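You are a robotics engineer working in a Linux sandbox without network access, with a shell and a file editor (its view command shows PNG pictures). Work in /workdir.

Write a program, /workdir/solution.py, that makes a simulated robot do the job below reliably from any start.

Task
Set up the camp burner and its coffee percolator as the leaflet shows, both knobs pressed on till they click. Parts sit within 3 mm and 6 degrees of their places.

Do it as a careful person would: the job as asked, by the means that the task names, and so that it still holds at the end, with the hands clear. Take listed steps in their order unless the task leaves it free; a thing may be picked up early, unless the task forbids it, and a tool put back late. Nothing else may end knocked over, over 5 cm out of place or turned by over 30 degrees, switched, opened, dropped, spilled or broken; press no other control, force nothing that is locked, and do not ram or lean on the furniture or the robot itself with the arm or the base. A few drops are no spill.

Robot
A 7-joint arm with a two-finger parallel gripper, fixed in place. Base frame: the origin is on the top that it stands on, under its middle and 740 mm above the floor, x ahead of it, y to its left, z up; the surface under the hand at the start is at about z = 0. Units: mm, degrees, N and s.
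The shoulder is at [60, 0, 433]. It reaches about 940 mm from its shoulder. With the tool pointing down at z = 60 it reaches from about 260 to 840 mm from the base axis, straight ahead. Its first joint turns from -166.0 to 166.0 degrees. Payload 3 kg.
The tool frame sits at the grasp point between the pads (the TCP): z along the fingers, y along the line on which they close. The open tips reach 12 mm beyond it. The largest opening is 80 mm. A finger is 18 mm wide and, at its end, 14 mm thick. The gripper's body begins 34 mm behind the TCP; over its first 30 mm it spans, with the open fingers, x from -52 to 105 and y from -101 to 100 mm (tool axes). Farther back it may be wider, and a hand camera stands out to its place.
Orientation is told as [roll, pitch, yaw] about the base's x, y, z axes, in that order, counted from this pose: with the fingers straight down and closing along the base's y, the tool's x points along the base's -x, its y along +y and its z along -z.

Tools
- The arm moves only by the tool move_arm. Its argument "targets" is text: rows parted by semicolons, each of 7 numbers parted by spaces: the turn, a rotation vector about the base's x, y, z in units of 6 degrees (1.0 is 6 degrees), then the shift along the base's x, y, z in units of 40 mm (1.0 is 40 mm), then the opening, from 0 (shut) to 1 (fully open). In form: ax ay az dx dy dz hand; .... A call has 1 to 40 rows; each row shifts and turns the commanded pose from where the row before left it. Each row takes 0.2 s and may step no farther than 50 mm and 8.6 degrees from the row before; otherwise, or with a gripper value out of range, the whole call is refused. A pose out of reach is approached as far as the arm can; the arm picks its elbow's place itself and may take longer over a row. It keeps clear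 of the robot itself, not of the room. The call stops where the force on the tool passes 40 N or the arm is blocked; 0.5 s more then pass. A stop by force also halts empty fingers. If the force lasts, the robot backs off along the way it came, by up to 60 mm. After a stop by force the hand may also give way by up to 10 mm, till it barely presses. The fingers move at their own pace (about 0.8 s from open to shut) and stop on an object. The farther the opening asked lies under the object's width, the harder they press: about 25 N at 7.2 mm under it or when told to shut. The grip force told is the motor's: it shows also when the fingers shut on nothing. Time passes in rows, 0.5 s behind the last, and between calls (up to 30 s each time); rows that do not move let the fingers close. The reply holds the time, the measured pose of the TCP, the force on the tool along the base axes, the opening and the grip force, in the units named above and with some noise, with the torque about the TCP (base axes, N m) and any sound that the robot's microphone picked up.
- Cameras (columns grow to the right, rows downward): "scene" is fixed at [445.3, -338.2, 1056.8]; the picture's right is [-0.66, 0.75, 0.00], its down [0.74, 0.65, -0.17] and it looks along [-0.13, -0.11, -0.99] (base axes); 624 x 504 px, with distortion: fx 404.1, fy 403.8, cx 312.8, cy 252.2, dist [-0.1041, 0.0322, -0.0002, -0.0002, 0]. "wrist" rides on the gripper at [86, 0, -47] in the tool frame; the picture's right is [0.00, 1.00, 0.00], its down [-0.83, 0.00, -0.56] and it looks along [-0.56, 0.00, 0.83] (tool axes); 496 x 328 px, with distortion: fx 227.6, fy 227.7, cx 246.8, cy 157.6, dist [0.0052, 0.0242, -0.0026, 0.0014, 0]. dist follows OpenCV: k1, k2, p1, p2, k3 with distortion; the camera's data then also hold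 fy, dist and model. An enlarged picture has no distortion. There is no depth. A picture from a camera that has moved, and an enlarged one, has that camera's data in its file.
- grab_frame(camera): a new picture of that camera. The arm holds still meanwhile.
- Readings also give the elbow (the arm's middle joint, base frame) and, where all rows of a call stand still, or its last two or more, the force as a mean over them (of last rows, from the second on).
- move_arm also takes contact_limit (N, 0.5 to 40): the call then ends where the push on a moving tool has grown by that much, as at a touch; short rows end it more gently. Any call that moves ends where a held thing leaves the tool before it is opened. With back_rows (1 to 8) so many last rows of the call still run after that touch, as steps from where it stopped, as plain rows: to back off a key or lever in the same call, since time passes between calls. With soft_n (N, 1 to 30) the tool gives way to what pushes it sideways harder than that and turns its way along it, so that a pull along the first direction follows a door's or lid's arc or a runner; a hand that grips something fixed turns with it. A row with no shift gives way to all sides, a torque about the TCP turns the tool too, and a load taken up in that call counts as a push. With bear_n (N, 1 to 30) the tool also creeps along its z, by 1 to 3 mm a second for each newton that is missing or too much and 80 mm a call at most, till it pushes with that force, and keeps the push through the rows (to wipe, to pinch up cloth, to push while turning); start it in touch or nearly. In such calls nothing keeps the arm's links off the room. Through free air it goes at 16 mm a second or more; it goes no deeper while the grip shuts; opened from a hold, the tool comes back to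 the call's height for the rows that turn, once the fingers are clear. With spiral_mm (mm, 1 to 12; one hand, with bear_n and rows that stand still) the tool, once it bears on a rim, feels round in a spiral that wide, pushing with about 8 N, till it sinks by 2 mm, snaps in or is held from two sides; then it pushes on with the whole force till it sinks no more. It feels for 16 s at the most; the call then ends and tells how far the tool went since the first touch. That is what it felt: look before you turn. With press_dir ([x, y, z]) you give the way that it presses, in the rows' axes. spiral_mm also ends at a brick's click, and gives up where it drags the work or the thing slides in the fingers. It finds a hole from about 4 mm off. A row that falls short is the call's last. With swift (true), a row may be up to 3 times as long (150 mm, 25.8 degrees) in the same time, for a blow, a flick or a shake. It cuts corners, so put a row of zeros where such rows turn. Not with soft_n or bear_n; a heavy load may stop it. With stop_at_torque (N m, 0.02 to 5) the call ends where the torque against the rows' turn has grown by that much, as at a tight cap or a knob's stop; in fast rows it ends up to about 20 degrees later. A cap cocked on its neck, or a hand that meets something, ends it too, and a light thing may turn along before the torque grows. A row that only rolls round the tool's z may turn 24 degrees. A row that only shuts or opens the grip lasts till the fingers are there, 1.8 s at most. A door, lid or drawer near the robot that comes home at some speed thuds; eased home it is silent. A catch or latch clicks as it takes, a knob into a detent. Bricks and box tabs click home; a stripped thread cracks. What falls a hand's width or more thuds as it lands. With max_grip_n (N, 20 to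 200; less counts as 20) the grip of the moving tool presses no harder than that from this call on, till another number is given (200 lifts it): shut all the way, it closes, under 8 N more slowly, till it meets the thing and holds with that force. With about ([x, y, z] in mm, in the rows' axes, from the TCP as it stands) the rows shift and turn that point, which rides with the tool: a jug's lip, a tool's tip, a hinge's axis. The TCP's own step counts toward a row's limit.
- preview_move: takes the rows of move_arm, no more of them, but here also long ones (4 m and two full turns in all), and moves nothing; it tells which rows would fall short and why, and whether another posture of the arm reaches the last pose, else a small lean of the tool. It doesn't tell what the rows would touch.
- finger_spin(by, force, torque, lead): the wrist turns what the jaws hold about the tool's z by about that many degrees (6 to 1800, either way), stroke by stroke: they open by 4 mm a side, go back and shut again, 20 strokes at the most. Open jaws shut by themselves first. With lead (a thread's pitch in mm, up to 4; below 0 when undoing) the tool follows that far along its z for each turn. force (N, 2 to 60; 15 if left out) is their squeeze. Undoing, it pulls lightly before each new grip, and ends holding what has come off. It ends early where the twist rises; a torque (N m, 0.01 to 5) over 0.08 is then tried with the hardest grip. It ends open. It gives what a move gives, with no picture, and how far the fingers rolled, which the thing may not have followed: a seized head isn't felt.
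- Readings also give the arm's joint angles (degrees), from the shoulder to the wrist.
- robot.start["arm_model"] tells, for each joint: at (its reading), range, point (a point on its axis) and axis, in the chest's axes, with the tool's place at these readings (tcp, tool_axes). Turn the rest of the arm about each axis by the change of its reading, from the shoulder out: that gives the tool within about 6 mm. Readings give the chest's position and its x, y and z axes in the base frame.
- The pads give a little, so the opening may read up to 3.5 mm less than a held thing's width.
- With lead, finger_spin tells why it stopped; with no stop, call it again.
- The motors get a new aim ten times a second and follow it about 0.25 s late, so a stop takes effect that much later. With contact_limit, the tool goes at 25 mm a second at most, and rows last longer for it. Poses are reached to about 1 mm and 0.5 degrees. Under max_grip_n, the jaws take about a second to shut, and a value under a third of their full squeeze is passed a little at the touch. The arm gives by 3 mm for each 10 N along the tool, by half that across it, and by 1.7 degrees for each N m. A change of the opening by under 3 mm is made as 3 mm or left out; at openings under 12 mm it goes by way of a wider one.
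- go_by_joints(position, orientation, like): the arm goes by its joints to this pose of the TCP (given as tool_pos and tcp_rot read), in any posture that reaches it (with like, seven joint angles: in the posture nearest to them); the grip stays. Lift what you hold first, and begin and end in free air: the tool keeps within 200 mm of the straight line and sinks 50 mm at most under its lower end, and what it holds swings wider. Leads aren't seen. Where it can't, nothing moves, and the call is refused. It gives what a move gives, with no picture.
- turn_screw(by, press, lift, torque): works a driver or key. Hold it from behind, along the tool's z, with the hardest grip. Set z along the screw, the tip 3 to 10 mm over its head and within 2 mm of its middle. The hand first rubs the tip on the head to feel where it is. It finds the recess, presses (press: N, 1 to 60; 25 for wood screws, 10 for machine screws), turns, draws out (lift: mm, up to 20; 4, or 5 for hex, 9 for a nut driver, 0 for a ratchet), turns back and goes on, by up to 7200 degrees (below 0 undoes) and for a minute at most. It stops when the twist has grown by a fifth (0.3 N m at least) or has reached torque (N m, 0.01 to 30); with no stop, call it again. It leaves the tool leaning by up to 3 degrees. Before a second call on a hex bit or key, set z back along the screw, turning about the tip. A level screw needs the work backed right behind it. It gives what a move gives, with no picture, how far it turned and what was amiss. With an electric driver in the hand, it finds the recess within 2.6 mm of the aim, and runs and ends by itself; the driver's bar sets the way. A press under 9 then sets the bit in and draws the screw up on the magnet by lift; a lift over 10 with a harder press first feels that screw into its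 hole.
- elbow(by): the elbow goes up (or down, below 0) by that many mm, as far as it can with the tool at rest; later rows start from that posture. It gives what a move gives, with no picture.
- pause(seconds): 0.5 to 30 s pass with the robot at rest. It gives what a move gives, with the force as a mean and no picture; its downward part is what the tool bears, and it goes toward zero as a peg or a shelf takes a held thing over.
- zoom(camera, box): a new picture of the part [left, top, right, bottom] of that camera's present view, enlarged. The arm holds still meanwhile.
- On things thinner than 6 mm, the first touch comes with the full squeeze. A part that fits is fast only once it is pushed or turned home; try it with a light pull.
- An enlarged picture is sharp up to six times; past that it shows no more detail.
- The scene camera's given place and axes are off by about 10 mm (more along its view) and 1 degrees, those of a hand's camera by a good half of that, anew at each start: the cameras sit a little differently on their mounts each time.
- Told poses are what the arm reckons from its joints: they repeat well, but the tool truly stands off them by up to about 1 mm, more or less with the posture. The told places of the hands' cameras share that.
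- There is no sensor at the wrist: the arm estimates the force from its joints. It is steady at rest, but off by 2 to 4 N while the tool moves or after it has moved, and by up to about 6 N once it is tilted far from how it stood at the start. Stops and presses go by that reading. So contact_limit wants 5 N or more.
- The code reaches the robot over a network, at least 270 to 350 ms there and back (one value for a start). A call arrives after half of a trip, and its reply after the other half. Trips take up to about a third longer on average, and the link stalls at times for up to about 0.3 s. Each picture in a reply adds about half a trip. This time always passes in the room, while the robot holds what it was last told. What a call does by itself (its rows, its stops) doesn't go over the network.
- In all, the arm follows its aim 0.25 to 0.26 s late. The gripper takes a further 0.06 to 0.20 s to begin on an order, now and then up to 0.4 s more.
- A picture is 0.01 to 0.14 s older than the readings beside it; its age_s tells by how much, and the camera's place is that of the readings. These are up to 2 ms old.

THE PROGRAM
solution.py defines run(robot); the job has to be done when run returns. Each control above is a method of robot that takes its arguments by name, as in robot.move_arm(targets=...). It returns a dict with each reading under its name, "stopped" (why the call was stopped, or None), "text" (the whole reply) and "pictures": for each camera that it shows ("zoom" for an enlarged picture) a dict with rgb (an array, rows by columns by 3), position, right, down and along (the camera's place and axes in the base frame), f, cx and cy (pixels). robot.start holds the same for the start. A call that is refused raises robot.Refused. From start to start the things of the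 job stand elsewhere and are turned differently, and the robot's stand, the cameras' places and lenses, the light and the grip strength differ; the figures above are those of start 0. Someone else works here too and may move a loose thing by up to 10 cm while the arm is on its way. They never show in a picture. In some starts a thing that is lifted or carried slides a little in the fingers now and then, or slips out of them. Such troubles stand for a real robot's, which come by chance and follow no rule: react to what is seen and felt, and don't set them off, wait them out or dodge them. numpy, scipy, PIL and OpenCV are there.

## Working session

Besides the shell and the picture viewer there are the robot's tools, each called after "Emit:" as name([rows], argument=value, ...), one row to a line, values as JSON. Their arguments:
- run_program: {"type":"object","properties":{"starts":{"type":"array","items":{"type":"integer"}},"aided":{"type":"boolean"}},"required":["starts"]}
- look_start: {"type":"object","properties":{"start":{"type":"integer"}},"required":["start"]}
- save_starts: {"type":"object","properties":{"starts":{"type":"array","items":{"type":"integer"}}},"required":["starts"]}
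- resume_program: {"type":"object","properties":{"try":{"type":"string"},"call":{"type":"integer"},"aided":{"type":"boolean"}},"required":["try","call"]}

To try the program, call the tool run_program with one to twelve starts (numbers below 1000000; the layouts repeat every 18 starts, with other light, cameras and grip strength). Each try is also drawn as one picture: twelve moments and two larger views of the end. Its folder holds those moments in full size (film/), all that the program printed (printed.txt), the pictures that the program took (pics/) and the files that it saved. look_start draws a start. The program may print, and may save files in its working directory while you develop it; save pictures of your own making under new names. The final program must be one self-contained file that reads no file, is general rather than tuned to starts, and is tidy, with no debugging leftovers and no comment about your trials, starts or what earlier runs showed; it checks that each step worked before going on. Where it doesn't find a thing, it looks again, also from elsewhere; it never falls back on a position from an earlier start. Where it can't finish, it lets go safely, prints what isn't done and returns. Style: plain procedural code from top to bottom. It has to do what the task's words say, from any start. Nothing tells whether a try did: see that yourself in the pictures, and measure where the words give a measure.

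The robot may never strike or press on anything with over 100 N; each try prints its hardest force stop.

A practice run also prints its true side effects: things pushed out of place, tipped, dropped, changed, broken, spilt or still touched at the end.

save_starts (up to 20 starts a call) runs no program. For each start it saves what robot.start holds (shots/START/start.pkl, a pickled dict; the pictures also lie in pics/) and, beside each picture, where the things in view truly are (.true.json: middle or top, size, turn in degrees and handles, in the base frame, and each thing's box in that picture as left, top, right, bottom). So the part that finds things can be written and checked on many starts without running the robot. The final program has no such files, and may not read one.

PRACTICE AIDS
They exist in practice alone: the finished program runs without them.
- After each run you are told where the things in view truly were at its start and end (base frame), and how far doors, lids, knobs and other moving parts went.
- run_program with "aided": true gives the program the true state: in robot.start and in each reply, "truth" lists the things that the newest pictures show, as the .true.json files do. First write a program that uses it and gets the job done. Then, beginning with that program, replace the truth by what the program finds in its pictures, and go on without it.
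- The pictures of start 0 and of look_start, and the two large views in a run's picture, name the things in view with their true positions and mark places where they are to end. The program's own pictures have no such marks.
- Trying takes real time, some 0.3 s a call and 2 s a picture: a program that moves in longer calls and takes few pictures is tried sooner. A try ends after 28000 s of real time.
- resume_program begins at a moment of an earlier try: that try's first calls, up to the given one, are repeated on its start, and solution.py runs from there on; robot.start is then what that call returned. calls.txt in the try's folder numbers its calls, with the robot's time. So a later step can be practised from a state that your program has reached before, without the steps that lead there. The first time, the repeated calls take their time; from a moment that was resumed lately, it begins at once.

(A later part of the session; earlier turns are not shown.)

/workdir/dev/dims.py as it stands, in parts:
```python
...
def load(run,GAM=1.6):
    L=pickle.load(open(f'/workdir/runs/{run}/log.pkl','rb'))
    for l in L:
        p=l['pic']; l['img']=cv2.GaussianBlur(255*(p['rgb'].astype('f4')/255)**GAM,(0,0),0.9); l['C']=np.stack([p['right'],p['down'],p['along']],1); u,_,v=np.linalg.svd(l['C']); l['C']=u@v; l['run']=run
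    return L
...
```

View /workdir/tmp/m.png

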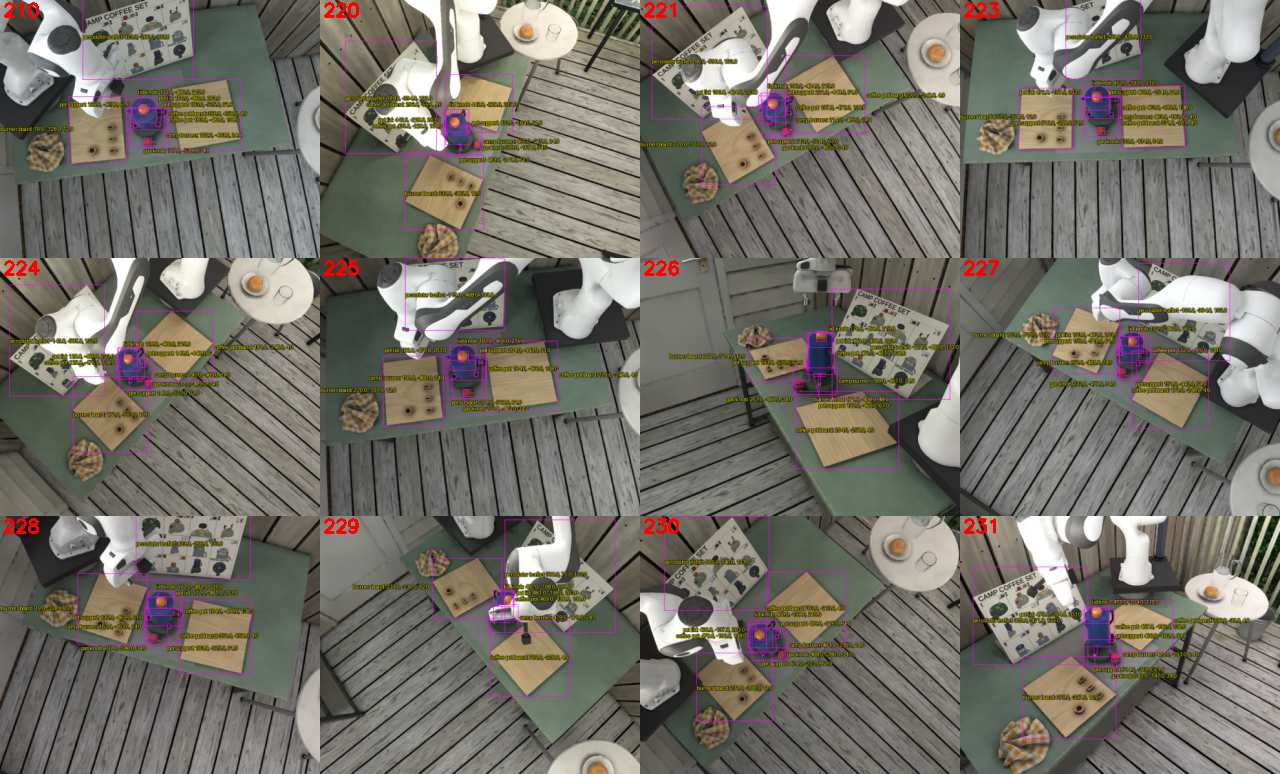

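View /workdir/runs/078_start225/film.png

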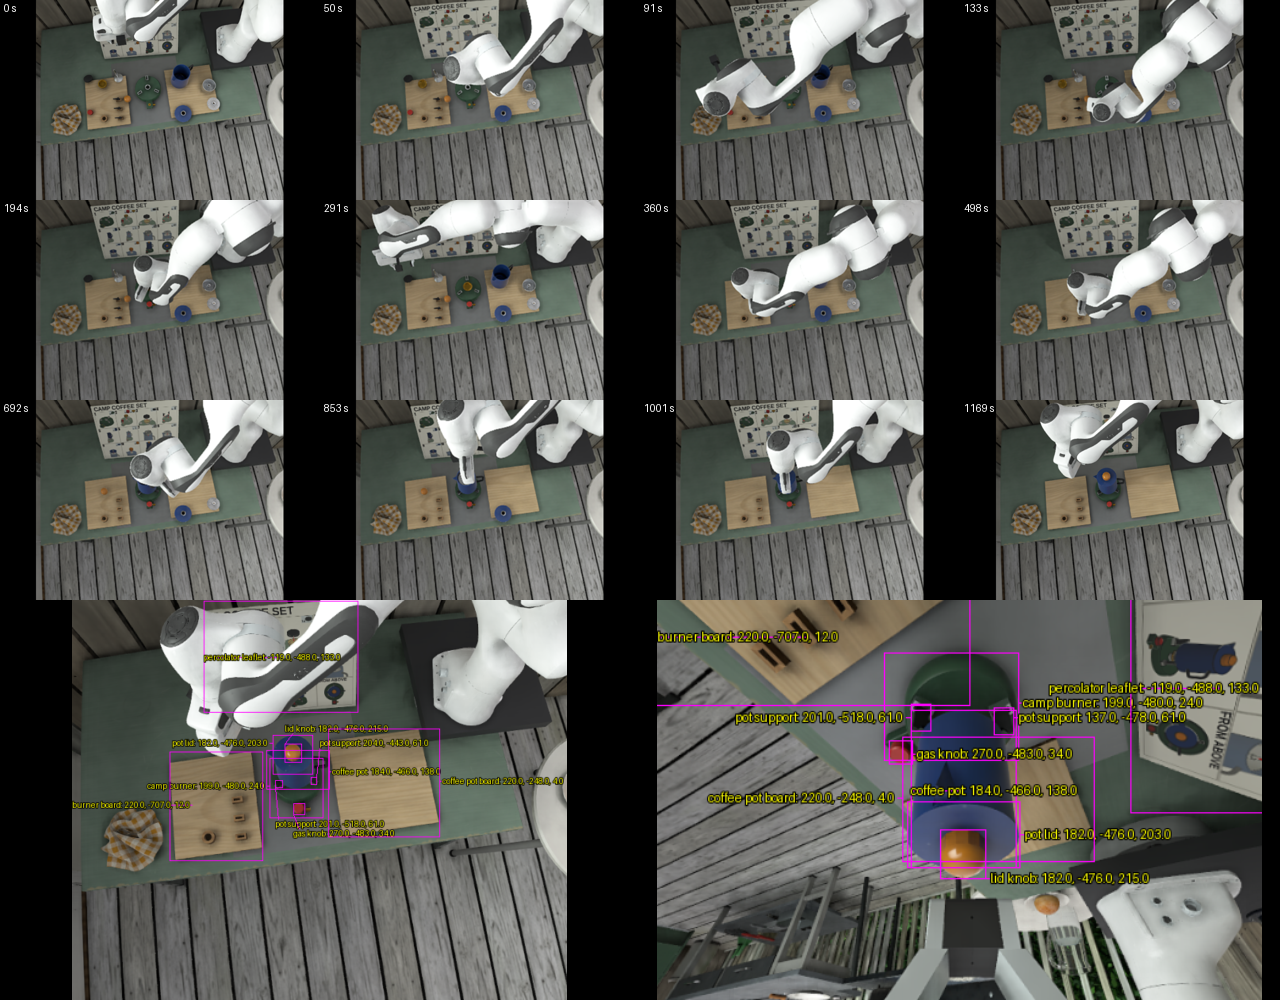

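```bash
cd /workdir && cat src/f_job.py | sed -n 1,420p
```

```text
# ---------------------------------------------------------------- taking a part

# Where a part is held: its width there, then the heights of the pads' middle, of the lowest place for the
# fingertips and of the top of what they press on.
HOLDS = {'gas knob': (28, 10, 1.5, 14), 'burner head': (48, 24, 14, 26), 'burner cap': (50, 11.5, 1.5, 13.7),
         'support': (4, 42, 20, 54), 'pot': (3.5, 111, 90, 120), 'pump stem': (7, 111, 90, 120),
         'basket': (14, 34, 10, 36), 'spreader plate': (17, 12, 3.7, 12), 'lid': (26, 20, 11, 22),
         'lid knob': (35, 9, 1.5, 15), 'knobbed lid': (35, 19, 11.5, 25)}
# Where a part that has fallen over is held: its width there, between which heights, and the places along its axis
# from the middle of that stretch and across it.
MIDWAY, ON_THE_WALL, ON_THE_SKIRT = [(0, 0)], [(0, 41.7), (0, -41.7)], [(0, 37.3), (0, -37.3)]
SIDE_HOLDS = {'gas knob': (28, 0, 14, MIDWAY), 'burner head': (48, 16, 26, MIDWAY), 'burner cap': (50, 6, 13.7, MIDWAY),
              'support': (16, 11, 30, [(0, 0), (5, 0)]), 'pot': (3.5, 100, 120, ON_THE_WALL),
              'pump stem': (7, 28, 100, [(20, 0), (-22, 0)]), 'basket': (70, 0, 38, MIDWAY),
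              'spreader plate': (70, 0, 2.5, MIDWAY), 'lid': (3.4, 0, 6, ON_THE_SKIRT),
              'lid knob': (35, 0, 15, MIDWAY), 'knobbed lid': (3.4, 0, 6, ON_THE_SKIRT)}
# Where a part goes, in the leaflet's order: what takes it, its pose on that, and how high over that pose it
# is clear of everything and begins to be guided.
SEATS = {'gas knob': ('burner', VALVE @ shift(z=26), 10, 10),
         'burner head': ('burner', shift(z=35), 13, 13),
         'burner cap': ('burner head', shift(z=20), 6, 6),
         **{f'support {index + 1}': ('burner', slot @ shift(z=34), 14, 14) for index, slot in enumerate(SLOTS)},
         'pot': ('burner', shift(z=78), 10, 0),
         'pump stem': ('pot', shift(z=4), 116, 6),
         'basket': ('pump stem', shift(z=65), 55, 55),
         'spreader plate': ('basket', shift(z=38), 17, 17),
         'lid': ('pot', shift(z=114), 10, 10),
         'lid knob': ('lid', shift(z=10), 12, 12)}
STEPS = list(SEATS)
SEATS['knobbed lid'] = SEATS['lid']
KNOBS = {'gas knob': 16, 'lid knob': 26}
# Ways to hold a part: the hand's pitch, then how far the pads stay back from its axis or, if it has fallen, the yaw.
STYLES = [(0, 0), (10, 0), (20, 0), (30, 0), (38, 0), (46, 0), (-10, 0), (-20, 0), (38, 6), (47, 7)]
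SIDE_STYLES = [(pitch, yaw) for pitch in (-23, -12, 0, 15, 30, 40, 48) for yaw in (0, 180)]
NOTHING = np.zeros((0, 3))
# How far a thing that stands on its seat may be off: mm along, then degrees about the base's axes.
ON_THE_LEVEL = [2, 2, 0.3, 0.1, 0.1, 2]
# What the hand keeps off when it nudges the pot: the handle, the spout and the upper wall.
OFF_THE_WALL = SKINS['pot'][(np.hypot(*SKINS['pot'][:, :2].T) > 49) | (SKINS['pot'][:, 2] > 60)]


def fallen(name):
    """Whether a part has fallen over; one in the hand counts as it lay."""
    return tilt(S.things[name]) > 26


def for_the_rack(name):
    """Whether a part is a fallen support, which is dropped into the rack first, to be taken from above again."""
    return name in HOLDERS and fallen(name)


def seating(name):
    return ('rack', shift(z=7), 8, 8) if for_the_rack(name) else SEATS[name]


def seat_of(name):
    base, pose, _, _ = seating(name)
    return S.things[base] @ pose


def spins(name):
    """The poses on its seat that are as good as one another for a part; in the rack, any empty holder will do."""
    if for_the_rack(name):
        return np.array([HOLDERS[owner] @ turn(z=yaw) @ turn(x=lean) for owner in HOLDERS if owner in (name, *S.built)
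                         for yaw in (0, 180) for lean in (-4.5, 4.5)])
    return np.array([turn(z=yaw) for yaw in range(0, 360, 360 if kind(name) in KEYED else 15)])


def width_of(name):
    """How wide a part is where it is held; a support on its edge is held by its faces as ever."""
    by_the_sides = fallen(name) and not (name in HOLDERS and abs(S.things[name][2, 0]) > 0.5)
    return (SIDE_HOLDS if by_the_sides else HOLDS)[kind(name)][0]


def gap_for(name):
    """How far the jaws are opened round a part."""
    spare = 6 if for_the_rack(name) else 8 if name == 'basket' or S.tight else 13
    return min(width_of(name) + spare, 80)


def way_off(name, tools):
    """The direction in which the hand at each pose draws off a part."""
    return -tools[..., :3, 2] if fallen(name) else np.broadcast_to(S.things[name][:3, 2], tools.shape[:-2] + (3,))


def top_holds(name, pitch, back):
    """Tool poses that hold a standing part in one of the styles, and points along what the pads are to press on."""
    _, middle, lowest, top = HOLDS[kind(name)]
    height = max(middle, lowest + 8.8 * np.cos(np.radians(pitch)) + 9 * abs(np.sin(np.radians(pitch))))
    hand = shift(x=back) @ DOWN @ turn(y=pitch) @ shift(z=-3.2)
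    if name == 'pot':
        holds = [turn(z=angle + side) @ shift(y=41.7, z=height) @ turn(x=2) @ turn(z=yaw) @ hand
                 for angle in range(-45, 46, 15) for side in (0, 180) for yaw in (0, 180)]
    else:
        holds = [shift(z=height) @ turn(z=yaw) @ hand
                 for yaw in range(0, 360, 180 if kind(name) in KEYED else 5 if S.tight else 15)]
    return S.things[name] @ holds, apply(S.things[name], lattice([0], [0], np.arange(top - 0.25, 0, -0.5)))


def side_holds(name, pitch, yaw):
    """The like for a fallen part: the jaws close level and square to its axis, the hand turned either way."""
    pose, (_, low, high, spots) = S.things[name], SIDE_HOLDS[kind(name)]
    axis = apply(pose, lattice([0], [0], np.arange(low + 0.25, high, 0.5)))
    yaw += np.degrees(np.arctan2(pose[1, 2], pose[0, 2]))
    tools = [shift(*axis.mean(0) + along * pose[:3, 2]) @ turn(z=yaw + more) @ shift(y=side) @ DOWN @ turn(y=pitch)
             for more in range(0, 360, 15 if tilt(pose) > 168 else 360) for along, side in spots]
    return tools @ shift(z=-3.2), axis + [0, 0, 1.2]


def wood_near(view, name):
    """Points of the boards' top round a part."""
    (x, y, _), steps = middle_of(name, S.things[name]), np.arange(-90, 91, 2)
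    points = lattice(steps + x, steps + y, [BOARD])
    wooden = sample(view, painted(view, 'board') & ~covered(view), points).reshape(len(steps), -1)
    return points[cv2.morphologyEx(wooden.astype(np.uint8), cv2.MORPH_OPEN, np.ones((3, 3))).ravel() > 0]


def raised_clear(name, tools, axis, skin, wood):
    """Tool poses raised until the fingers clear a part and the ground, and how many mm of the axis the pads span."""
    up, width = np.array([0, 0, 1]) if fallen(name) else S.things[name][:3, 2], gap_for(name)
    raises = np.full(len(tools), 99.0)
    for height in np.arange(0, 14, 0.5) if fallen(name) else np.arange(10.0):
        left = np.flatnonzero(raises > height)
        raised = shifted(tools[left], height * up)
        lowest = tip_height(raised, width)
        clear = (lowest > 1) & (hand_room(raised, width, skin) > 1)
        low = clear & (lowest < BOARD + 1)
        clear[low] = hand_room(raised[low], width, wood) > 1
        raises[left[clear]] = height
    tools = shifted(tools, np.outer(raises, up))
    x, _, z = np.array([apply(np.linalg.inv(tool), axis) for tool in tools]).T
    return tools, 0.5 * ((np.abs(x) < 9) & (z > -5.5) & (z < 12)).sum(0)


def work_costs(tools, way_up, width, near, far, wood=None):
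    """The cost of coming along a straight way to each tool pose; the near points may come closer than the far."""
    way_up, costs = np.broadcast_to(way_up, (len(tools), 3)), np.full(len(tools), np.inf)
    upper, upper_miss = solve(shifted(tools, way_up))
    joints, miss = solve(tools, upper)
    floor = floor_room(tools, wood)
    able = np.flatnonzero((miss < 0.5) & (upper_miss < 0.5) & (floor > 6))
    if len(able):
        way = [shifted(tools[able], way_up[able] * share)
               for share in np.linspace(0, 1, int(np.linalg.norm(way_up[0]) / 25) + 2)]
        far = far[cKDTree(tools[able, :3, 3]).query(far)[0] < 330]
        close = hand_room(way[0], width, near)
        room = np.min([hand_room(poses, width, far) for poses in way]
                      + [floor[able], arm_room(joints[able]), (4 * close + 4) * (close > (0 if S.held else 0.5))], 0)
        costs[able] = np.where(room > (2.5 if S.tight or S.held else 6),
                               strain(joints[able]) + strain(upper[able]) + 25 / np.maximum(room, 1), np.inf)
    return costs


def landings(name, grip, place):
    """Poses in which to let go of a fallen part over a place, and costs for how it leans and drops from them."""
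    poses = on_the_ground(name, np.array([DOWN @ turn(y=pitch) @ grip for pitch in range(-70, 86, 5)]))
    poses = shifted(poses, [place[2, 3] * np.eye(3)[2] - middle_of(name, pose) * [1, 1, 0] for pose in poses])
    tools = poses @ np.linalg.inv(grip)
    drops = np.maximum(7 - floor_room(tools), place[2, 3] + 1 - tip_height(tools, gap_for(name))).clip(0)
    costs = tilt(poses) / 25 + drops / 15 + 6 * sum(tilt(poses) > limit for limit in RESTS[kind(name)].values())
    best = [index for index in np.argsort(costs) if drops[index] < 60][:6]
    goals = [shift(*place[:2, 3], drops[index]) @ turn(z=yaw) @ poses[index]
             for index in best for yaw in range(0, 360, 20)]
    return np.array(goals), np.repeat(costs[best], 18)


def relayings(name, places):
    """Poses in which a fallen part could lie at the places as it does now, and costs for taking it from there."""
    pose = S.things[name]
    away = shift(*-middle_of(name, pose)[:2], -skin_of(name, pose)[:, 2].min())
    changes = np.array([place @ turn(z=yaw) @ away for place in places for yaw in range(0, 360, 30)])
    tools = changes @ side_holds(name, 48, 0)[0][0]
    tools[:, 2, 3] = np.maximum(tools[:, 2, 3], BOARD + 17)
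    return changes @ pose, 15 + work_costs(tools, 35 * way_off(name, tools), gap_for(name), NOTHING, obstacles([name]))


def best_placing(name, grip, places, ignored=()):
    """The cost and the pose of the best way to set a part, which sits so in the hand, on one of the places."""
    base, _, clear, _ = seating(name)
    on_the_seat = places[0][2, 3] > BOARD + 3
    if fallen(name) and not on_the_seat:
        ways = [relayings(name, places)] + [landings(name, grip, place) for place in places if name not in HOLDERS]
        goals, costs = map(np.concatenate, zip(*ways))
    else:
        goals, costs = np.vstack([place @ spins(name) for place in places]), 0
    near = {*S.built, base} if on_the_seat else S.built
    tools, around = goals @ np.linalg.inv(grip), (gap_for(name), points_on(near), obstacles([name, *near, *ignored]))
    costs = costs + work_costs(tools, (0, 0, clear + 30 if on_the_seat else 35), *around)
    if fallen(name):
        able = np.flatnonzero(np.isfinite(costs))
        costs[able] += 0.1 * work_costs(tools[able], 40 * way_off(name, tools[able]), *around) if len(able) else 0
    return costs.min(), goals[costs.argmin()]


def plan_holds(name, places, wood, ignored=()):
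    """The holds that let the arm both take a part and set it down on one of the places, the best first."""
    pose, options = S.things[name], []
    fine_skin = apply(pose, surface(SHAPES[kind(name)], 2.5))
    for style in SIDE_STYLES if fallen(name) else STYLES:
        tools, axis = (side_holds if fallen(name) else top_holds)(name, *style)
        tools, spans = raised_clear(name, tools, axis, fine_skin, wood)
        costs = work_costs(tools, 35 * way_off(name, tools), gap_for(name), skin_of(name, pose),
                           obstacles([name, *ignored]), wood if fallen(name) else None)
        costs += np.where(spans > (2 if fallen(name) else 4), 0.3 * np.maximum(10 - spans, 0), np.inf)
        if not fallen(name):
            costs += (style[0] / (22 if style[0] > 0 else 12)) ** 2 + style[1] / 5
        costs += 0.1 * np.linalg.norm(solve(tools)[0] - S.joints, axis=1)
        placing = None
        for index in np.flatnonzero(np.isfinite(costs)):
            hold = np.linalg.inv(pose) @ tools[index]
            if placing is None or kind(name) in KEYED or fallen(name) and tilt(pose) < 168:
                placing = best_placing(name, np.linalg.inv(hold), places, ignored)
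            options.append(SimpleNamespace(cost=costs[index] + placing[0], key=(*style, int(index)), hold=hold,
                                           goal=placing[1]))
    return sorted((option for option in options if np.isfinite(option.cost)), key=lambda option: option.cost)


def holding():
    """Whether the jaws are as far apart as the held part is wide."""
    width = width_of(S.held)
    return max(1.5, width - 4) < S.width < width + 3


def in_reach(goal):
    return arm_clear(goal) and 'fall short' not in S.robot.preview_move(targets=as_rows([goal]))['text']


def approach(goals, limit=7.0):
    """Moves gently through poses, each time allowing for what the arm stands off its aim; False at a touch."""
    return all(arm_clear(goal) and feel(moved(goal, difference(S.tool, S.aim)), limit, 4) for goal in goals)


def let_go(name, pose):
    """Opens the jaws, draws the hand off a part and notes where that is now."""
    S.held = None
    set_opening(gap_for(name))
    if fallen(name):
        glide(S.aim @ shift(z=-40), 4)
    rise(45)
    S.things[name] = pose


def short_of(name, hold, gap):
    """The tool pose so many mm before a hold."""
    tool = S.things[name] @ hold
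    return shift(*gap * way_off(name, tool)) @ tool


def grasp(name, hold):
    """Goes down to a part, shuts the jaws on it and lifts it; False if it isn't in the hand then."""
    pose = S.things[name]
    if name == 'support 1' and distance(S.things['rack'] @ HOLDERS[name], pose) < 5:
        S.things['rack'] = shift(*difference(S.things['rack'] @ HOLDERS[name], pose)[:2]) @ S.things['rack']
    glide(short_of(name, hold, 30))
    if not approach([short_of(name, hold, 16), shift(z=-3 if for_the_rack(name) else 0) @ pose @ hold], 6):
        rise(0.7)
    slack = difference(np.eye(4), np.linalg.inv(S.tool) @ pose @ hold)
    note('down', slack.round(1))  #dev
    if np.abs(slack).max() >= 3:
        let_go(name, pose)
        return False
    set_opening(0)
    S.held, S.grip = name, moved(np.eye(4), slack * [1, 0, 1, 0, 1, 0]) @ np.linalg.inv(hold)
    note('shut', S.width)  #dev
    if holding() and rise(35) and holding():
        note('lifted', S.width)  #dev
        return True
    note('GRASP FAILED', S.width)  #dev
    print(f"The {kind(name)} didn't come up in the fingers; looking for it again.")
    let_go(name, pose)
    lose(name, pose)
    return False


def take(name, places, wood):
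    """Picks a part up so that it can be set down on one of the places; False if that failed."""
    refused = set()
    for _ in range(8):
        options = [option for option in plan_holds(name, places, wood) if option.key not in refused]
        if not options:
            return False
        best, pose = options[0], S.things[name]
        note('hold', name, 'cost %.1f' % best.cost, best.key, 'of', len(options), 'lean %.0f' % tilt(best.goal) * int(fallen(name)))  #dev
        S.opening = gap_for(name)
        if not travel(short_of(name, best.hold, 35)) or not in_reach(pose @ best.hold):
            refused.add(best.key)
        elif not look_again(name):
            rise(60)
            return False
        elif np.abs(difference(pose, S.things[name])).max() < 4:
            return grasp(name, best.hold)
    return False


# ---------------------------------------------------------------- putting a part aside

def free_spots(view, name, busy):
    """Level places near a part where it would keep out of the way of the hand at the busy poses."""
    pose, radius, steps = S.things[name], RADII[kind(name)], np.arange(-300, 301, 15)
    places = lattice(steps + pose[0, 3], steps + pose[1, 3], [0])
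    places = places[S.tabletop.find_simplex(places[:, :2]) >= 0]
    under = places[:, None] + np.vstack([circle(radius + 8, 4, 8), circle(radius / 2, 4, 8)])
    seen = sample(view, ~covered(view), under)
    wood = (sample(view, painted(view, 'board'), under) & seen).sum(1) / np.maximum(seen.sum(1), 1)
    places[:, 2] = BOARD * wood.round()
    level = (seen.mean(1) > 0.4) & (np.abs(wood - 0.5) > 0.47) & inside(view, project(view, under)[0]).all(1)
    others, leaflet, spots = cKDTree(obstacles([name])), cKDTree(points_on(['leaflet'])), []
    for place in places[level]:
        spot = shift(*place) @ turn(z=heading(pose))
        skin = skin_of(name, spot)[::3]
        gap, reach = others.query(skin)[0].min(), np.linalg.norm(place - S.base)
        if gap > 14 and others.query(place + [0, 0, 15])[0] > radius and hand_room(busy, 60, skin).min(initial=99) > 20:
            away = min(np.linalg.norm(place - S.middle), 230) + min(leaflet.query(place)[0], 130)
            spots.append((abs(reach - 500) / 150 + 60 / min(gap, 60) - away / 40, spot))
    chosen = []
    for _, spot in sorted(spots, key=lambda entry: entry[0]):
        if len(chosen) < (12 if fallen(name) else 6) and all(distance(spot, other) > 40 for other in chosen):
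            chosen.append(spot)
    return chosen


def put_down(places):
    """Sets the held part down by touch on the best of the places, or where it lay; False if it is still in the hand.

    A part that lay on its side is let go as nearly upright as may be, and one that has slipped out is noted as lost.
    """
    name, was_fallen = S.held, fallen(S.held)
    cost, goal = best_placing(name, S.grip, places)
    if np.isinf(cost):
        goal = shift(z=4) @ S.things[name]
    tool = goal @ np.linalg.inv(S.grip)
    note('put down', name, goal[:3, 3].round(), cost, 'lean %.0f low %.0f' % (tilt(goal), skin_of(name, goal)[:, 2].min()))  #dev
    if holding() and travel(shift(z=35) @ tool) and holding():
        depth = min(11, floor_room(tool[None])[0] - 3) if was_fallen else 11
        approach([shift(z=18) @ tool, shift(z=-depth) @ tool])
        let_go(name, S.tool @ S.grip)
        if was_fallen:
            lose(name, shift(*middle_of(name, goal)[:2], BOARD))
    elif not holding():
        note('LOST', name)  #dev
        print(f'The {kind(name)} slipped out of the fingers; looking for it again.')
        S.held, below = None, middle_of(name, S.tool @ S.grip)[:2]
        over_its_seat = np.linalg.norm(below - seat_of(name)[:2, 3]) < 30 if SEATS[name][0] in S.built else False
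        lose(name, seat_of(name) if over_its_seat else shift(*below, BOARD))
    return not S.held


def set_aside(name, busy, waiting):
    """Moves a part to a free spot for the sake of the waiting ones; False if that couldn't be done."""
    places = fetch(name, busy, waiting)
    return places is not None and put_down(places) and inspect(name) is not None


def make_room(name, places, wood, busy, waiting):
    """Moves what keeps the hand from taking a part to the places, or else the part itself; False if nothing helps."""
    others = [other for other in STEPS if other in S.things and other not in (name, *waiting, *S.built)]
    loose = [other for other in others if other not in HOLDERS]
    racked = [other for other in others if other in HOLDERS and not fallen(other)]
    if racked and for_the_rack(name):
        return install(racked[0])
    for ignored in [[other] for other in loose] + [loose] if loose and len(waiting) < 3 else []:
        for option in plan_holds(name, places, wood, ignored)[:1]:
            hand = np.array([S.things[name], option.goal]) @ option.hold
            blocker = min(ignored, key=lambda other: hand_room(hand, 60, skin_of(other, S.things[other])).min())
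            note('blocker', blocker)  #dev
            if set_aside(blocker, [*busy, *hand], [*waiting, name]) or not {name, *loose} <= set(S.things):
                return True
            if S.held:
                return False
    return not waiting and (name not in HOLDERS or fallen(name)) and set_aside(name, [], [name])


def is_low(skin):
    return np.ptp(skin[:, 2]) < 20


def push_starts(skin, middle, way, wood):
    """Stacks of tool poses with the shut fingertips behind a part or, to drag a low one, just over its top."""
    ground, top = skin[:, 2].min(), skin[skin[:, 2].argmax()]
    hands = np.array([turn(z=yaw) @ DOWN @ turn(y=pitch) @ shift(x=9 * np.sign(pitch), z=-12)
                      for yaw in range(0, 360, 20) for pitch in (-15, 0, 15, 30)])
    if is_low(skin):
        face = skin[skin[:, 2] > top[2] - 2].mean(0)
        for ahead in (0, 10):
            starts = shifted(hands, np.append(face[:2], top[2] + 2) + ahead * way)
            yield starts[hand_room(starts, 0, wood) > 1]
        return
    for spot in (np.append(middle[:2], ground + 3), np.append(top[:2], (ground + top[2]) / 2 - 3)):
        swath = skin[np.abs(np.cross(way, skin - spot)[:, 2]) < 18]
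        starts = shifted(hands, spot + way * (((swath - spot) @ way).min() - 19))
        if hand_room(np.concatenate([starts, shifted(starts, 50 * way)]), 0, wood).min() < 2:
            starts[:, 2, 3] += max(BOARD + 3 - spot[2], 0)
        yield starts[hand_room(starts, 0, skin) > 1.5]


def pushes(name, wood):
    """Ways to move a part toward open ground with the shut fingertips, as cost, first tool pose and direction."""
    skin, middle, far = skin_of(name, S.things[name]), middle_of(name, S.things[name]), obstacles([name])
    around = cKDTree(far)
    in_the_way = cKDTree(np.vstack([far, wood - [0, 0, 4]])) if skin[:, 2].min() < 5 else around
    for way in circle(1, 0, 0.26):
        gaps = [min(in_the_way.query(skin[::2] + length * way)[0].min(), 35) for length in (0, 10, 20, 30, 40)]
        end = middle + 40 * way
        if min(gaps[1:]) < min(gaps[0] - 1, 8) or S.tabletop.find_simplex(end[:2]) < 0:
            continue
        gain = gaps[-1] + min(around.query(end + [0, 0, 60])[0], 110) - abs(np.linalg.norm(end - S.base) - 500) / 4
        for starts in push_starts(skin, middle, way, wood):
            costs = (180 - tilt(starts)) / 60 + sum(9 * (distance(starts, tried) < 7) for tried in S.pushed)
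            for length in (0, 50, 25):
                able = np.isfinite(costs)
                if able.any():
                    costs[able] += work_costs(shifted(starts[able], length * way), (0, 0, 50), 0, NOTHING, far) / 3
            if np.isfinite(costs).any():
                yield costs.min() - gain / 4, starts[costs.argmin()], way


def push_free(name, wood):
    """Pushes or drags a part that can't be held where it lies; False if there is no way to."""
```

```bash
cd /workdir && cat src/f_job.py | sed -n '420,$p'
```

```text
    """Pushes or drags a part that can't be held where it lies; False if there is no way to."""
    S.opening, low = 0.0, is_low(skin_of(name, S.things[name]))
    for _, start, way in sorted(pushes(name, wood), key=lambda entry: entry[0])[:3]:
        note('PUSH', name, way.round(1), start[:3, 3].round(), low)  #dev
        if travel(shift(z=50) @ start):
            S.pushed.append(start)
            touched = not approach([shift(z=20) @ start, shift(z=-8 * low) @ start], 6)
            if low and touched and distance(S.tool, start) < 6:
                glide(shift(z=-2) @ S.aim)
                feel(shift(*40 * way) @ S.aim, 14)
            elif not touched:
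                feel(shift(*50 * way) @ start)
                glide(shift(*-8 * way) @ S.aim, 3)
            rise(60)
            lose(name, shift(*40 * way) @ S.things[name])
            return True
    return False


def fetch(name, busy=(), waiting=()):
    """Picks a part up for its seat or, if others wait for that, for a free spot; returns those places or None."""
    for _ in range(11):
        view = inspect(name)
        if view is None:
            break
        places = free_spots(view, name, np.reshape(busy, (-1, 4, 4))) if waiting else [seat_of(name)]
        if not places:
            break
        wood = wood_near(view, name)
        if plan_holds(name, places, wood):
            if take(name, places, wood):
                return places
        elif not make_room(name, places, wood, busy, waiting):
            if S.held or waiting or S.tight and not (name in S.things and push_free(name, wood)):
                break
            S.tight = True
    return None


# ---------------------------------------------------------------- seating a part

def measure_held():
    """Updates how the part sits in the hand, which is as before unless a picture shows that it has slid.

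    A support held by its faces shows only its edge, so a slide of it has to be felt instead.
    """
    name = S.held
    view = close_up(skin_of(name, S.tool @ S.grip), 12)
    axes = view.tool[:3, :3][:, [0, 2, 1]]
    found, quality, _ = fit([view], name, view.tool @ S.grip, [0.5, 0.5, 0.5, 0.5, 0.5, 0.7], 1.5, axes)
    starts = [view.tool @ turn(y=angle) @ S.grip for angle in (0, -3, 3, -6, 6, -10, 10, -15, 15)]
    slid, slid_quality, _ = match([view], name, starts, 8, [2, 3, 0.7, 1, 1, 4], axes)
    note('in hand', name, 'q %.2f %.2f' % (quality, slid_quality), *(difference(S.grip, np.linalg.inv(view.tool) @ pose).round(1) for pose in (found, slid)), error(name, view.tool @ S.grip))  #dev
    lead = 0.02 if for_the_rack(name) else np.inf if name in HOLDERS else 0.12
    if slid_quality > max(0.55, quality + lead):
        found, quality = slid, slid_quality
    if name == 'pot':
        found, quality, _ = match_handle([view], found, [1, 1, 0.5, 0.5, 0.5, 2])
    if quality > 0.35:
        S.grip = np.linalg.inv(view.tool) @ found


def carry_along(name, pose):
    """Gives a thing of the assembly a new pose, and moves those that came after it too."""
    change = pose @ np.linalg.inv(S.things[name])
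    for other in S.built[S.built.index(name):]:
        S.things[other] = change @ S.things[other]


def measure_base(name):
    """Corrects the assembly's pose by the thing that takes a part, or by one below; False if none shows."""
    while name in SEATS:
        name = SEATS[name][0]
        view = close_up(skin_of(name, S.things[name]), 8)
        for reach, least in ((3, 0.45), (10, 0.55)):
            pose, quality, _ = match([view], name, [S.things[name]], reach, [1.5, 1.5, 0.5, 0.2, 0.2, 1])
            note('target', name, 'q %.2f' % quality, difference(S.things[name], pose).round(1))  #dev
            if quality > least:
                carry_along(name, pose)
                return True
    return False


def seat(name):
    """Brings the held part home on its seat and lets go; False if it didn't go home.

    The arm gives outward at each touch and drags the pot along, so that is set down a little inward.
    """
    base, _, clear, guided = seating(name)
    inward = shift(*unit(S.base - S.middle) * (0.6 if name == 'pot' else 0))
    in_a_slot = name in HOLDERS and base == 'burner'
    nudges = circle(1.2, 0, 9)[::2]
    if name in HOLDERS:
        nudges = lattice([2.5, -2.5, 5, -5], [0], [0]) if in_a_slot else lattice([0], [1.5, -1.5, 3, -3], [0])
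    for nudge in [np.zeros(3), np.zeros(3), *nudges]:
        cost, goal = best_placing(name, S.grip, [seat_of(name)])
        spin = np.linalg.inv(seat_of(name)) @ goal

        def over(height):
            return inward @ seat_of(name) @ shift(*nudge) @ spin @ shift(z=height) @ np.linalg.inv(S.grip)

        if np.isinf(cost) or not travel(over(clear + 30)) or not holding():
            return False
        measure_held()
        if base != 'rack' and not measure_base(name):
            found = find_burner(S.middle)
            if found is None:
                return False
            carry_along('burner', found[1])
            continue
        if np.abs(difference(S.aim, over(clear + 30))).max() > 25:
            continue
        glide(over(clear + 22))
        S.clicked = False
        if approach([over(guided + 12), over(guided + 3)]):
            note('entry', difference(over(guided + 3), S.tool).round(1))  #dev
            approach([over(-2.5)])
        left = difference(over(0), S.tool)
        note('sunk', left.round(1), S.force, S.width, S.clicked)  #dev
        if not holding():
            return False
        if left[2] < (max(2, guided - 6.5) if guided else clear / 2):
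            let_go(name, inward @ seat_of(name) @ spin)
            if base == 'rack':
                S.things[name] = shift(z=-7) @ upright(S.things[name])
            else:
                S.built.append(name)
            return True
        if in_a_slot and 1.5 < left[2] - guided < 15:
            S.grip = S.grip @ shift(z=guided - left[2])
        glide(over(clear + 30), 5)
    return False


def press(name):
    """Presses a knob with the shut fingertips, ever harder, until it clicks; False if it didn't."""
    top = S.things[name] @ shift(z=KNOBS[name])
    pitches = np.repeat([0, 10, 20], 24)
    tools = np.array([top @ turn(z=15 * index) @ DOWN @ turn(y=pitch) @ shift(z=-12)
                      for index, pitch in enumerate(pitches)])
    costs = work_costs(shift(z=1) @ tools, np.array([0, 0, 30.0]), 0, NOTHING, obstacles(S.built))
    tool = tools[np.argmin(costs + pitches / 4 + np.linalg.norm(difference(S.tool, tools), axis=1) / 60)]
    S.opening = 0.0
    if travel(shift(z=25) @ tool) and approach([shift(z=9) @ tool]):
        for force in (12, 20, 29, 38):
            if not S.clicked:
                approach([shift(z=-20) @ tool], force)
                note('pressed', force, difference(tool, S.tool).round(1), S.force, S.clicked)  #dev
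                glide(shift(z=4) @ tool, 3)
    rise(40)
    return S.clicked


def side_views(names, slope):
    """Enlarged views of things of the assembly, slanting down from three sides."""
    points = points_on(names)
    for angle in (90, 210, 330):
        if look_at(points.mean(0), 270, (S.things['burner'] @ turn(z=angle))[:3, :3] @ (1, 0, -slope)):
            yield close_up(points, 10)


def measure_pot():
    """Measures the burner and the pot on it from the sides; False if they don't show."""
    set_opening(80)
    names, steps = ('burner', 'pot'), []
    views = list(side_views(names, 1))
    if not views:
        return False
    pot = match(views, 'pot', [S.things['pot']], 12, ON_THE_LEVEL)[0]
    poses = S.things['burner'], match_handle(views, pot, ON_THE_LEVEL)[0]
    for view in views:
        fits = [match([view], name, [pose], 3, ON_THE_LEVEL) for name, pose in zip(names, poses)]
        note('side', 'q %.2f %.2f' % (fits[0][1], fits[1][1]), difference(fits[1][0], fits[0][0] @ shift(z=78)).round(1))  #dev
        if min(quality for _, quality, _ in fits) > 0.58:
            steps.append([difference(pose, found) for pose, (found, _, _) in zip(poses, fits)])
    for name, pose, step in zip(names, poses, np.mean(steps, 0)) if steps else []:
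        carry_along(name, moved(pose, step))
    return bool(steps)


def pot_miss():
    """How far the pot is off its place, in mm or in twos of degrees."""
    step = difference(S.things['pot'], seat_of('pot'))
    note('POT OFF', step.round(1), error('pot', S.things['pot']), error('burner', S.things['burner']))  #dev
    return max(np.hypot(*step[:2]), abs(step[5]) / 2)


def shows_in_place(name):
    """Whether a part shows where it is thought to be, from here or else from the sides."""
    pose = S.things[name]
    for view in chain([close_up(skin_of(name, pose), 12)], side_views([name], 2.5)):
        _, quality, _ = match([view], name, [pose], 1 if name in HOLDERS else 3, [1, 1, 0.5, 0.5, 0.5, 1])
        found = match([view], name, [pose], 1 if name in HOLDERS else 3, [1, 1, 0.5, 0.5, 0.5, 1])[0]  #dev
        note('check', name, 'q %.2f 0' % quality, difference(pose, found).round(1), error(name, found))  #dev
        if quality > 0.45:
            return True
    return False


def sits_right(name):
    """Whether a part that was let go is on its seat, which may have moved with the pot; if not, it is noted as lost."""
    if name == 'pot' and measure_pot():
        in_place = pot_miss() < 5
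    else:
        in_place = shows_in_place(name) or 'pot' in S.built[:-1] and measure_pot() and shows_in_place(name)
    if not in_place:
        S.built.remove(name)
        lose(name, S.things[name])
    return in_place


def clear_round_burner():
    """Moves aside the parts that the pot on the burner would hem in; False if one stays in the hand."""
    for name in STEPS[STEPS.index('pot') + 1:]:
        if name in S.things and np.linalg.norm((skin_of(name, S.things[name]) - S.middle)[:, :2], axis=1).min() < 112:
            if not set_aside(name, [], [name]) and S.held:
                return False
    return True


def install(name):
    """Takes one part from where it lies to its seat; False if that failed."""
    S.tight = False
    if name == 'pot' and not clear_round_burner():
        return False
    for _ in range(5):
        if fetch(name) is None:
            return False
        origin = S.things[name]
        if fallen(name):
            origin = shift(*middle_of(name, origin)[:2], min(skin_of(name, origin)[:, 2].min(), BOARD))
        if not seat(name):
            if not put_down([origin]):
                return False
        elif name in S.built and sits_right(name):
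            if name not in KNOBS or S.clicked:
                return True
            if not press(name):
                S.built.remove(name)
            elif sits_right(name):
                return True
    return False


def pot_nudges():
    """Ways to push the pot toward its place, the best first: the shut hand's pose at the end, and the way back."""
    place, turns = seat_of('pot'), lattice(range(-45, 46, 15), range(-40, 41, 20), (44, 52))
    x, y, _ = apply(np.linalg.inv(place), S.things['pot'][:3, 3])
    sides = np.array([place @ turn(z=np.degrees(np.arctan2(y, x)) + aside) for aside in turns[:, 0]])
    tools = sides @ [shift(x=46.4, z=30) @ turn(z=180 + yaw) @ DOWN @ turn(y=-lean) @ shift(9, 14 * np.sign(yaw), -12)
                     for _, yaw, lean in turns]
    ways = sides[:, :3, 0]
    costs = work_costs(shifted(tools, 7 * ways), 30 * ways, 0, points_on(S.built), obstacles(S.built))
    rest = np.vstack([points_on(name for name in S.built if name != 'pot'), apply(place, OFF_THE_WALL)])
    costs += np.where(hand_room(tools, 0, rest) > 5, (turns[:, 0] / 20) ** 2 + (turns[:, 1] / 40) ** 2, np.inf)
    return [(tools[index], ways[index]) for index in np.argsort(costs) if np.isfinite(costs[index])]


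def nudge_pot(beyond):
    """Pushes the pot to its place, low on its wall so that it doesn't tip; False if the hand can't get there.

    The supports give and spring back, so the fingertips go some mm beyond where the wall belongs.
    """
    set_opening(0)
    for tool, way in pot_nudges()[:3]:
        note('NUDGE', beyond, way.round(2), tool[:3, 2].round(2))  #dev
        if travel(shift(*37 * way) @ tool):
            approach([shift(*gap * way) @ tool for gap in (15, 5, -beyond)])
            note('nudged', difference(tool, S.tool).round(1), S.force)  #dev
            return glide(shift(*37 * way) @ tool, 3)
    return False


def centre_pot():
    """Brings the pot, which the later steps may have dragged, back to its place; False if it isn't seen there."""
    beyond, before = 0.5, None
    for leeway in (1.6, 1.6, 1.8, 2, 2.2, 2.4, np.inf):
        if not measure_pot():
            return False
        miss, offset = pot_miss(), difference(seat_of('pot'), S.things['pot'])[:2]
        if before is not None:
            beyond += np.clip(offset @ unit(before), -1.5, 1.2)
        if not leeway < np.linalg.norm(offset) < 8 or not nudge_pot(min(beyond, 4)):
            return miss < 2.8
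        before = offset


def finish_off():
    """Sees to it that the pot ends in the middle of the burner, with its lid on; False if it doesn't."""
    S.things['knobbed lid'] = S.things.pop('lid')
    del S.things['lid knob']
    S.built[-2:] = ['knobbed lid']
    for _ in range(3):
        centred = centre_pot()
        if sits_right('knobbed lid'):
            return centred
        if not install('knobbed lid'):
            break
    return False


def run(robot):
    robot = Spy(robot)  #dev
    start_up(robot)
    if not get_bearings():
        print("Not done: the burner and its leaflet weren't found.")
        return
    search()
    S.tabletop = Delaunay([pose[:2, 3] for name, pose in S.things.items() if name not in ('stand', 'robot')]
                          + list(apply(S.things['leaflet'], [(-200, 0, 0), (200, 0, 0)])[:, :2]))
    if not all(name in S.built or install(name) for name in STEPS):
        print('Not done:', ', '.join(name for name in STEPS if name not in S.built))
    elif not finish_off():
        print("Not done: the pot isn't seen in the middle of the burner with its lid on.")
    if S.held:
        feel(shift(z=-S.aim[2, 3]) @ S.aim)
        let_go(S.held, S.tool @ S.grip)
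    rise(60)
    finish()  #dev
```

```bash
cd /workdir && cat tmp/seq.py; ls runs/078_start225 runs/078_start225/film; awk 'NR>=330' runs/078_start225/calls.txt | cut -c1-110 | grep -v "preview\|zoom\|grab" | head -120
```

```text
import cv2,glob,os,sys,numpy as np
run,a,b,cols=sys.argv[1],int(sys.argv[2]),int(sys.argv[3]),int(sys.argv[4]); w=1280//cols; h=w*2//3
fs=[f for f in sorted(glob.glob(f'/workdir/runs/{run}/pics/*.png'),key=lambda f:int(os.path.basename(f).split('_')[0])) if not os.path.basename(f).startswith('000')]
calls=[l.split() for l in open(f'/workdir/runs/{run}/calls.txt') if 'zoom' in l or 'grab' in l]
ims=[cv2.putText(cv2.resize(cv2.imread(f),(w,h),interpolation=cv2.INTER_AREA),'p%d c%s %s'%(i+1,c[0],c[1][:-2]),(3,14),0,0.5,(255,0,255),2) for i,(f,c) in enumerate(zip(fs,calls)) if a<=i+1<=b]
ims+=[ims[0]*0]*(-len(ims)%cols); cv2.imwrite('/workdir/tmp/m.png',np.vstack([np.hstack(ims[i:i+cols]) for i in range(0,len(ims),cols)])); print(len(fs),len(calls))
runs/078_start225:
calls.txt
film
film.png
pics
printed.txt
solution.py

runs/078_start225/film:
00_0s.png
01_50s.png
02_91s.png
03_133s.png
04_194s.png
05_291s.png
06_360s.png
07_498s.png
08_692s.png
09_853s.png
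10_1001s.png
11_1169s.png
330 694.6 s move_arm
333 697.7 s move_arm
334 699.2 s move_arm
335 700.6 s move_arm
336 705.0 s move_arm
337 706.3 s move_arm
338 709.2 s move_arm
340 714.7 s move_arm
341 717.0 s move_arm
344 722.4 s move_arm
345 724.7 s move_arm
348 727.4 s move_arm
349 729.1 s move_arm
350 730.7 s move_arm
351 732.0 s move_arm
352 734.5 s move_arm
353 741.2 s move_arm
354 743.5 s move_arm
357 746.4 s move_arm
358 747.9 s move_arm
359 749.4 s move_arm
360 750.2 s move_arm
361 752.0 s move_arm
362 754.3 s move_arm
367 775.9 s move_arm
368 778.2 s move_arm
370 786.6 s move_arm
371 788.9 s move_arm
373 792.6 s move_arm
374 794.9 s move_arm
376 806.2 s move_arm
377 808.5 s move_arm
379 815.8 s move_arm
380 818.0 s move_arm
382 822.1 s move_arm
383 824.3 s move_arm
385 837.1 s move_arm
386 839.4 s move_arm
388 843.5 s move_arm
389 845.8 s move_arm
391 853.4 s move_arm
392 855.7 s move_arm
394 870.3 s move_arm
395 872.5 s move_arm
398 878.1 s move_arm
401 883.7 s move_arm
404 890.3 s move_arm
405 892.6 s move_arm
408 895.0 s move_arm
409 896.8 s move_arm
410 898.6 s move_arm
411 899.9 s move_arm
412 902.4 s move_arm
413 906.9 s move_arm
414 909.2 s move_arm
417 911.8 s move_arm
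418 913.3 s move_arm
419 914.8 s move_arm
420 916.9 s move_arm
421 918.5 s move_arm
422 921.3 s move_arm
424 924.6 s move_arm
425 926.9 s move_arm
428 932.1 s move_arm
429 934.4 s move_arm
432 937.3 s move_arm
433 939.0 s move_arm
434 940.6 s move_arm
435 942.1 s move_arm
436 944.5 s move_arm
437 949.9 s move_arm
438 952.2 s move_arm
441 955.2 s move_arm
442 956.6 s move_arm
443 958.1 s move_arm
444 960.1 s move_arm
445 961.4 s move_arm
446 964.3 s move_arm
448 968.1 s move_arm
449 970.3 s move_arm
452 975.5 s move_arm
453 977.8 s move_arm
456 980.2 s move_arm
457 982.1 s move_arm
458 983.7 s move_arm
459 985.8 s move_arm
460 988.2 s move_arm
461 994.5 s move_arm
462 996.8 s move_arm
465 999.7 s move_arm
466 1001.2 s move_arm
467 1002.6 s move_arm
468 1004.6 s move_arm
469 1005.6 s move_arm
470 1008.5 s move_arm
472 1012.2 s move_arm
473 1014.5 s move_arm
475 1019.1 s move_arm
476 1021.5 s move_arm
478 1026.2 s move_arm
479 1028.4 s move_arm
481 1030.4 s move_arm
482 1037.6 s move_arm
483 1039.9 s move_arm
485 1044.3 s move_arm
486 1046.5 s move_arm
488 1051.2 s move_arm
489 1053.5 s move_arm
492 1063.0 s move_arm
493 1065.3 s move_arm
494 1067.2 s move_arm
495 1069.1 s move_arm
496 1070.5 s move_arm
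497 1072.3 s move_arm
498 1074.0 s move_arm
499 1076.7 s move_arm
501 1079.0 s move_arm
502 1086.5 s move_arm
503 1088.8 s move_arm
505 1093.2 s move_arm
```

```bash
cd /workdir && python3 - <<'E'
import glob,json,os
F=sorted(glob.glob('runs/078_start225/pics/*.json'),key=lambda f:int(os.path.basename(f).split('_')[0]))
for f in F[85:]:
    j=json.load(open(f)); print(os.path.basename(f)[:-5],[round(v) for v in j['position']],round(j['f']),end=' | ')
print(j.keys())
E
```

```text
316_zoom [93, -444, 279] 484 | 327_zoom [339, -432, 302] 306 | 330_zoom [87, -303, 272] 333 | 333_zoom [86, -640, 271] 324 | 336_wrist [93, -634, 337] 228 | 337_zoom [93, -634, 337] 1273 | 342_zoom [93, -717, 204] 432 | 351_zoom [264, -458, 388] 321 | 352_zoom [264, -458, 388] 571 | 360_zoom [264, -457, 291] 503 | 363_wrist [214, -153, 337] 228 | 364_zoom [214, -153, 337] 970 | 368_zoom [172, -110, 155] 404 | 377_zoom [150, -422, 344] 345 | 378_zoom [150, -422, 344] 879 | 385_zoom [149, -422, 302] 456 | 388_wrist [309, -139, 338] 228 | 389_zoom [309, -139, 338] 1054 | 393_zoom [237, -98, 106] 483 | 402_zoom [242, -418, 296] 449 | 403_zoom [242, -418, 296] 528 | 410_wrist [181, -477, 380] 228 | 411_zoom [181, -477, 380] 892 | 412_zoom [181, -477, 380] 911 | 413_zoom [181, -477, 380] 903 | 417_zoom [-151, -587, 266] 946 | 420_zoom [56, -614, 266] 1039 | 423_zoom [15, -460, 267] 1054 | 426_zoom [-89, -369, 284] 879 | 430_zoom [47, -464, 266] 1273 | 433_zoom [22, -287, 266] 1039 | 436_zoom [67, -478, 442] 596 | 439_zoom [208, -588, 442] 616 | 443_zoom [236, -380, 442] 684 | 446_wrist [182, -476, 512] 228 | 447_zoom [182, -476, 512] 1054 | 449_wrist [182, -477, 513] 228 | 450_zoom [182, -477, 513] 1054 | 452_wrist [182, -478, 512] 228 | 453_zoom [182, -478, 512] 1054 | 457_zoom [254, -462, 297] 467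 | 466_zoom [162, -405, 308] 408 | 467_zoom [162, -405, 308] 543 | 474_zoom [162, -404, 305] 527 | 477_wrist [340, -312, 336] 228 | 478_zoom [340, -312, 336] 868 | 482_zoom [279, -254, 111] 410 | 491_zoom [96, -498, 301] 376 | 492_zoom [96, -498, 301] 386 | 499_zoom [96, -499, 306] 453 | 502_wrist [161, -717, 336] 228 | 503_zoom [161, -717, 336] 1341 | 507_zoom [139, -798, 103] 542 | 515_zoom [181, -392, 304] 444 | 516_zoom [181, -392, 304] 489 | 524_zoom [182, -393, 309] 652 | 527_zoom [291, -480, 460] 1341 | 530_zoom [125, -385, 461] 1341 | 533_zoom [125, -576, 461] 1341 | 537_zoom [339, -430, 303] 305 | 540_zoom [88, -304, 272] 335 | 543_zoom [88, -642, 272] 326 | 545_zoom [88, -642, 272] 940 | 554_zoom [139, -551, 330] 746 | 558_zoom [340, -429, 302] 305 | 561_zoom [89, -301, 271] 336 | 564_zoom [88, -639, 271] 322 | 576_zoom [340, -430, 301] 304 | 579_zoom [89, -302, 270] 335 | 582_zoom [88, -640, 270] 323 | 584_zoom [88, -640, 270] 706 | dict_keys(['position', 'right', 'down', 'along', 'f', 'cx', 'cy', 'age_s'])
```

```bash
cd /workdir && python3 tmp/seq.py 078_start225 85 154 10
```

```text
154 154
```

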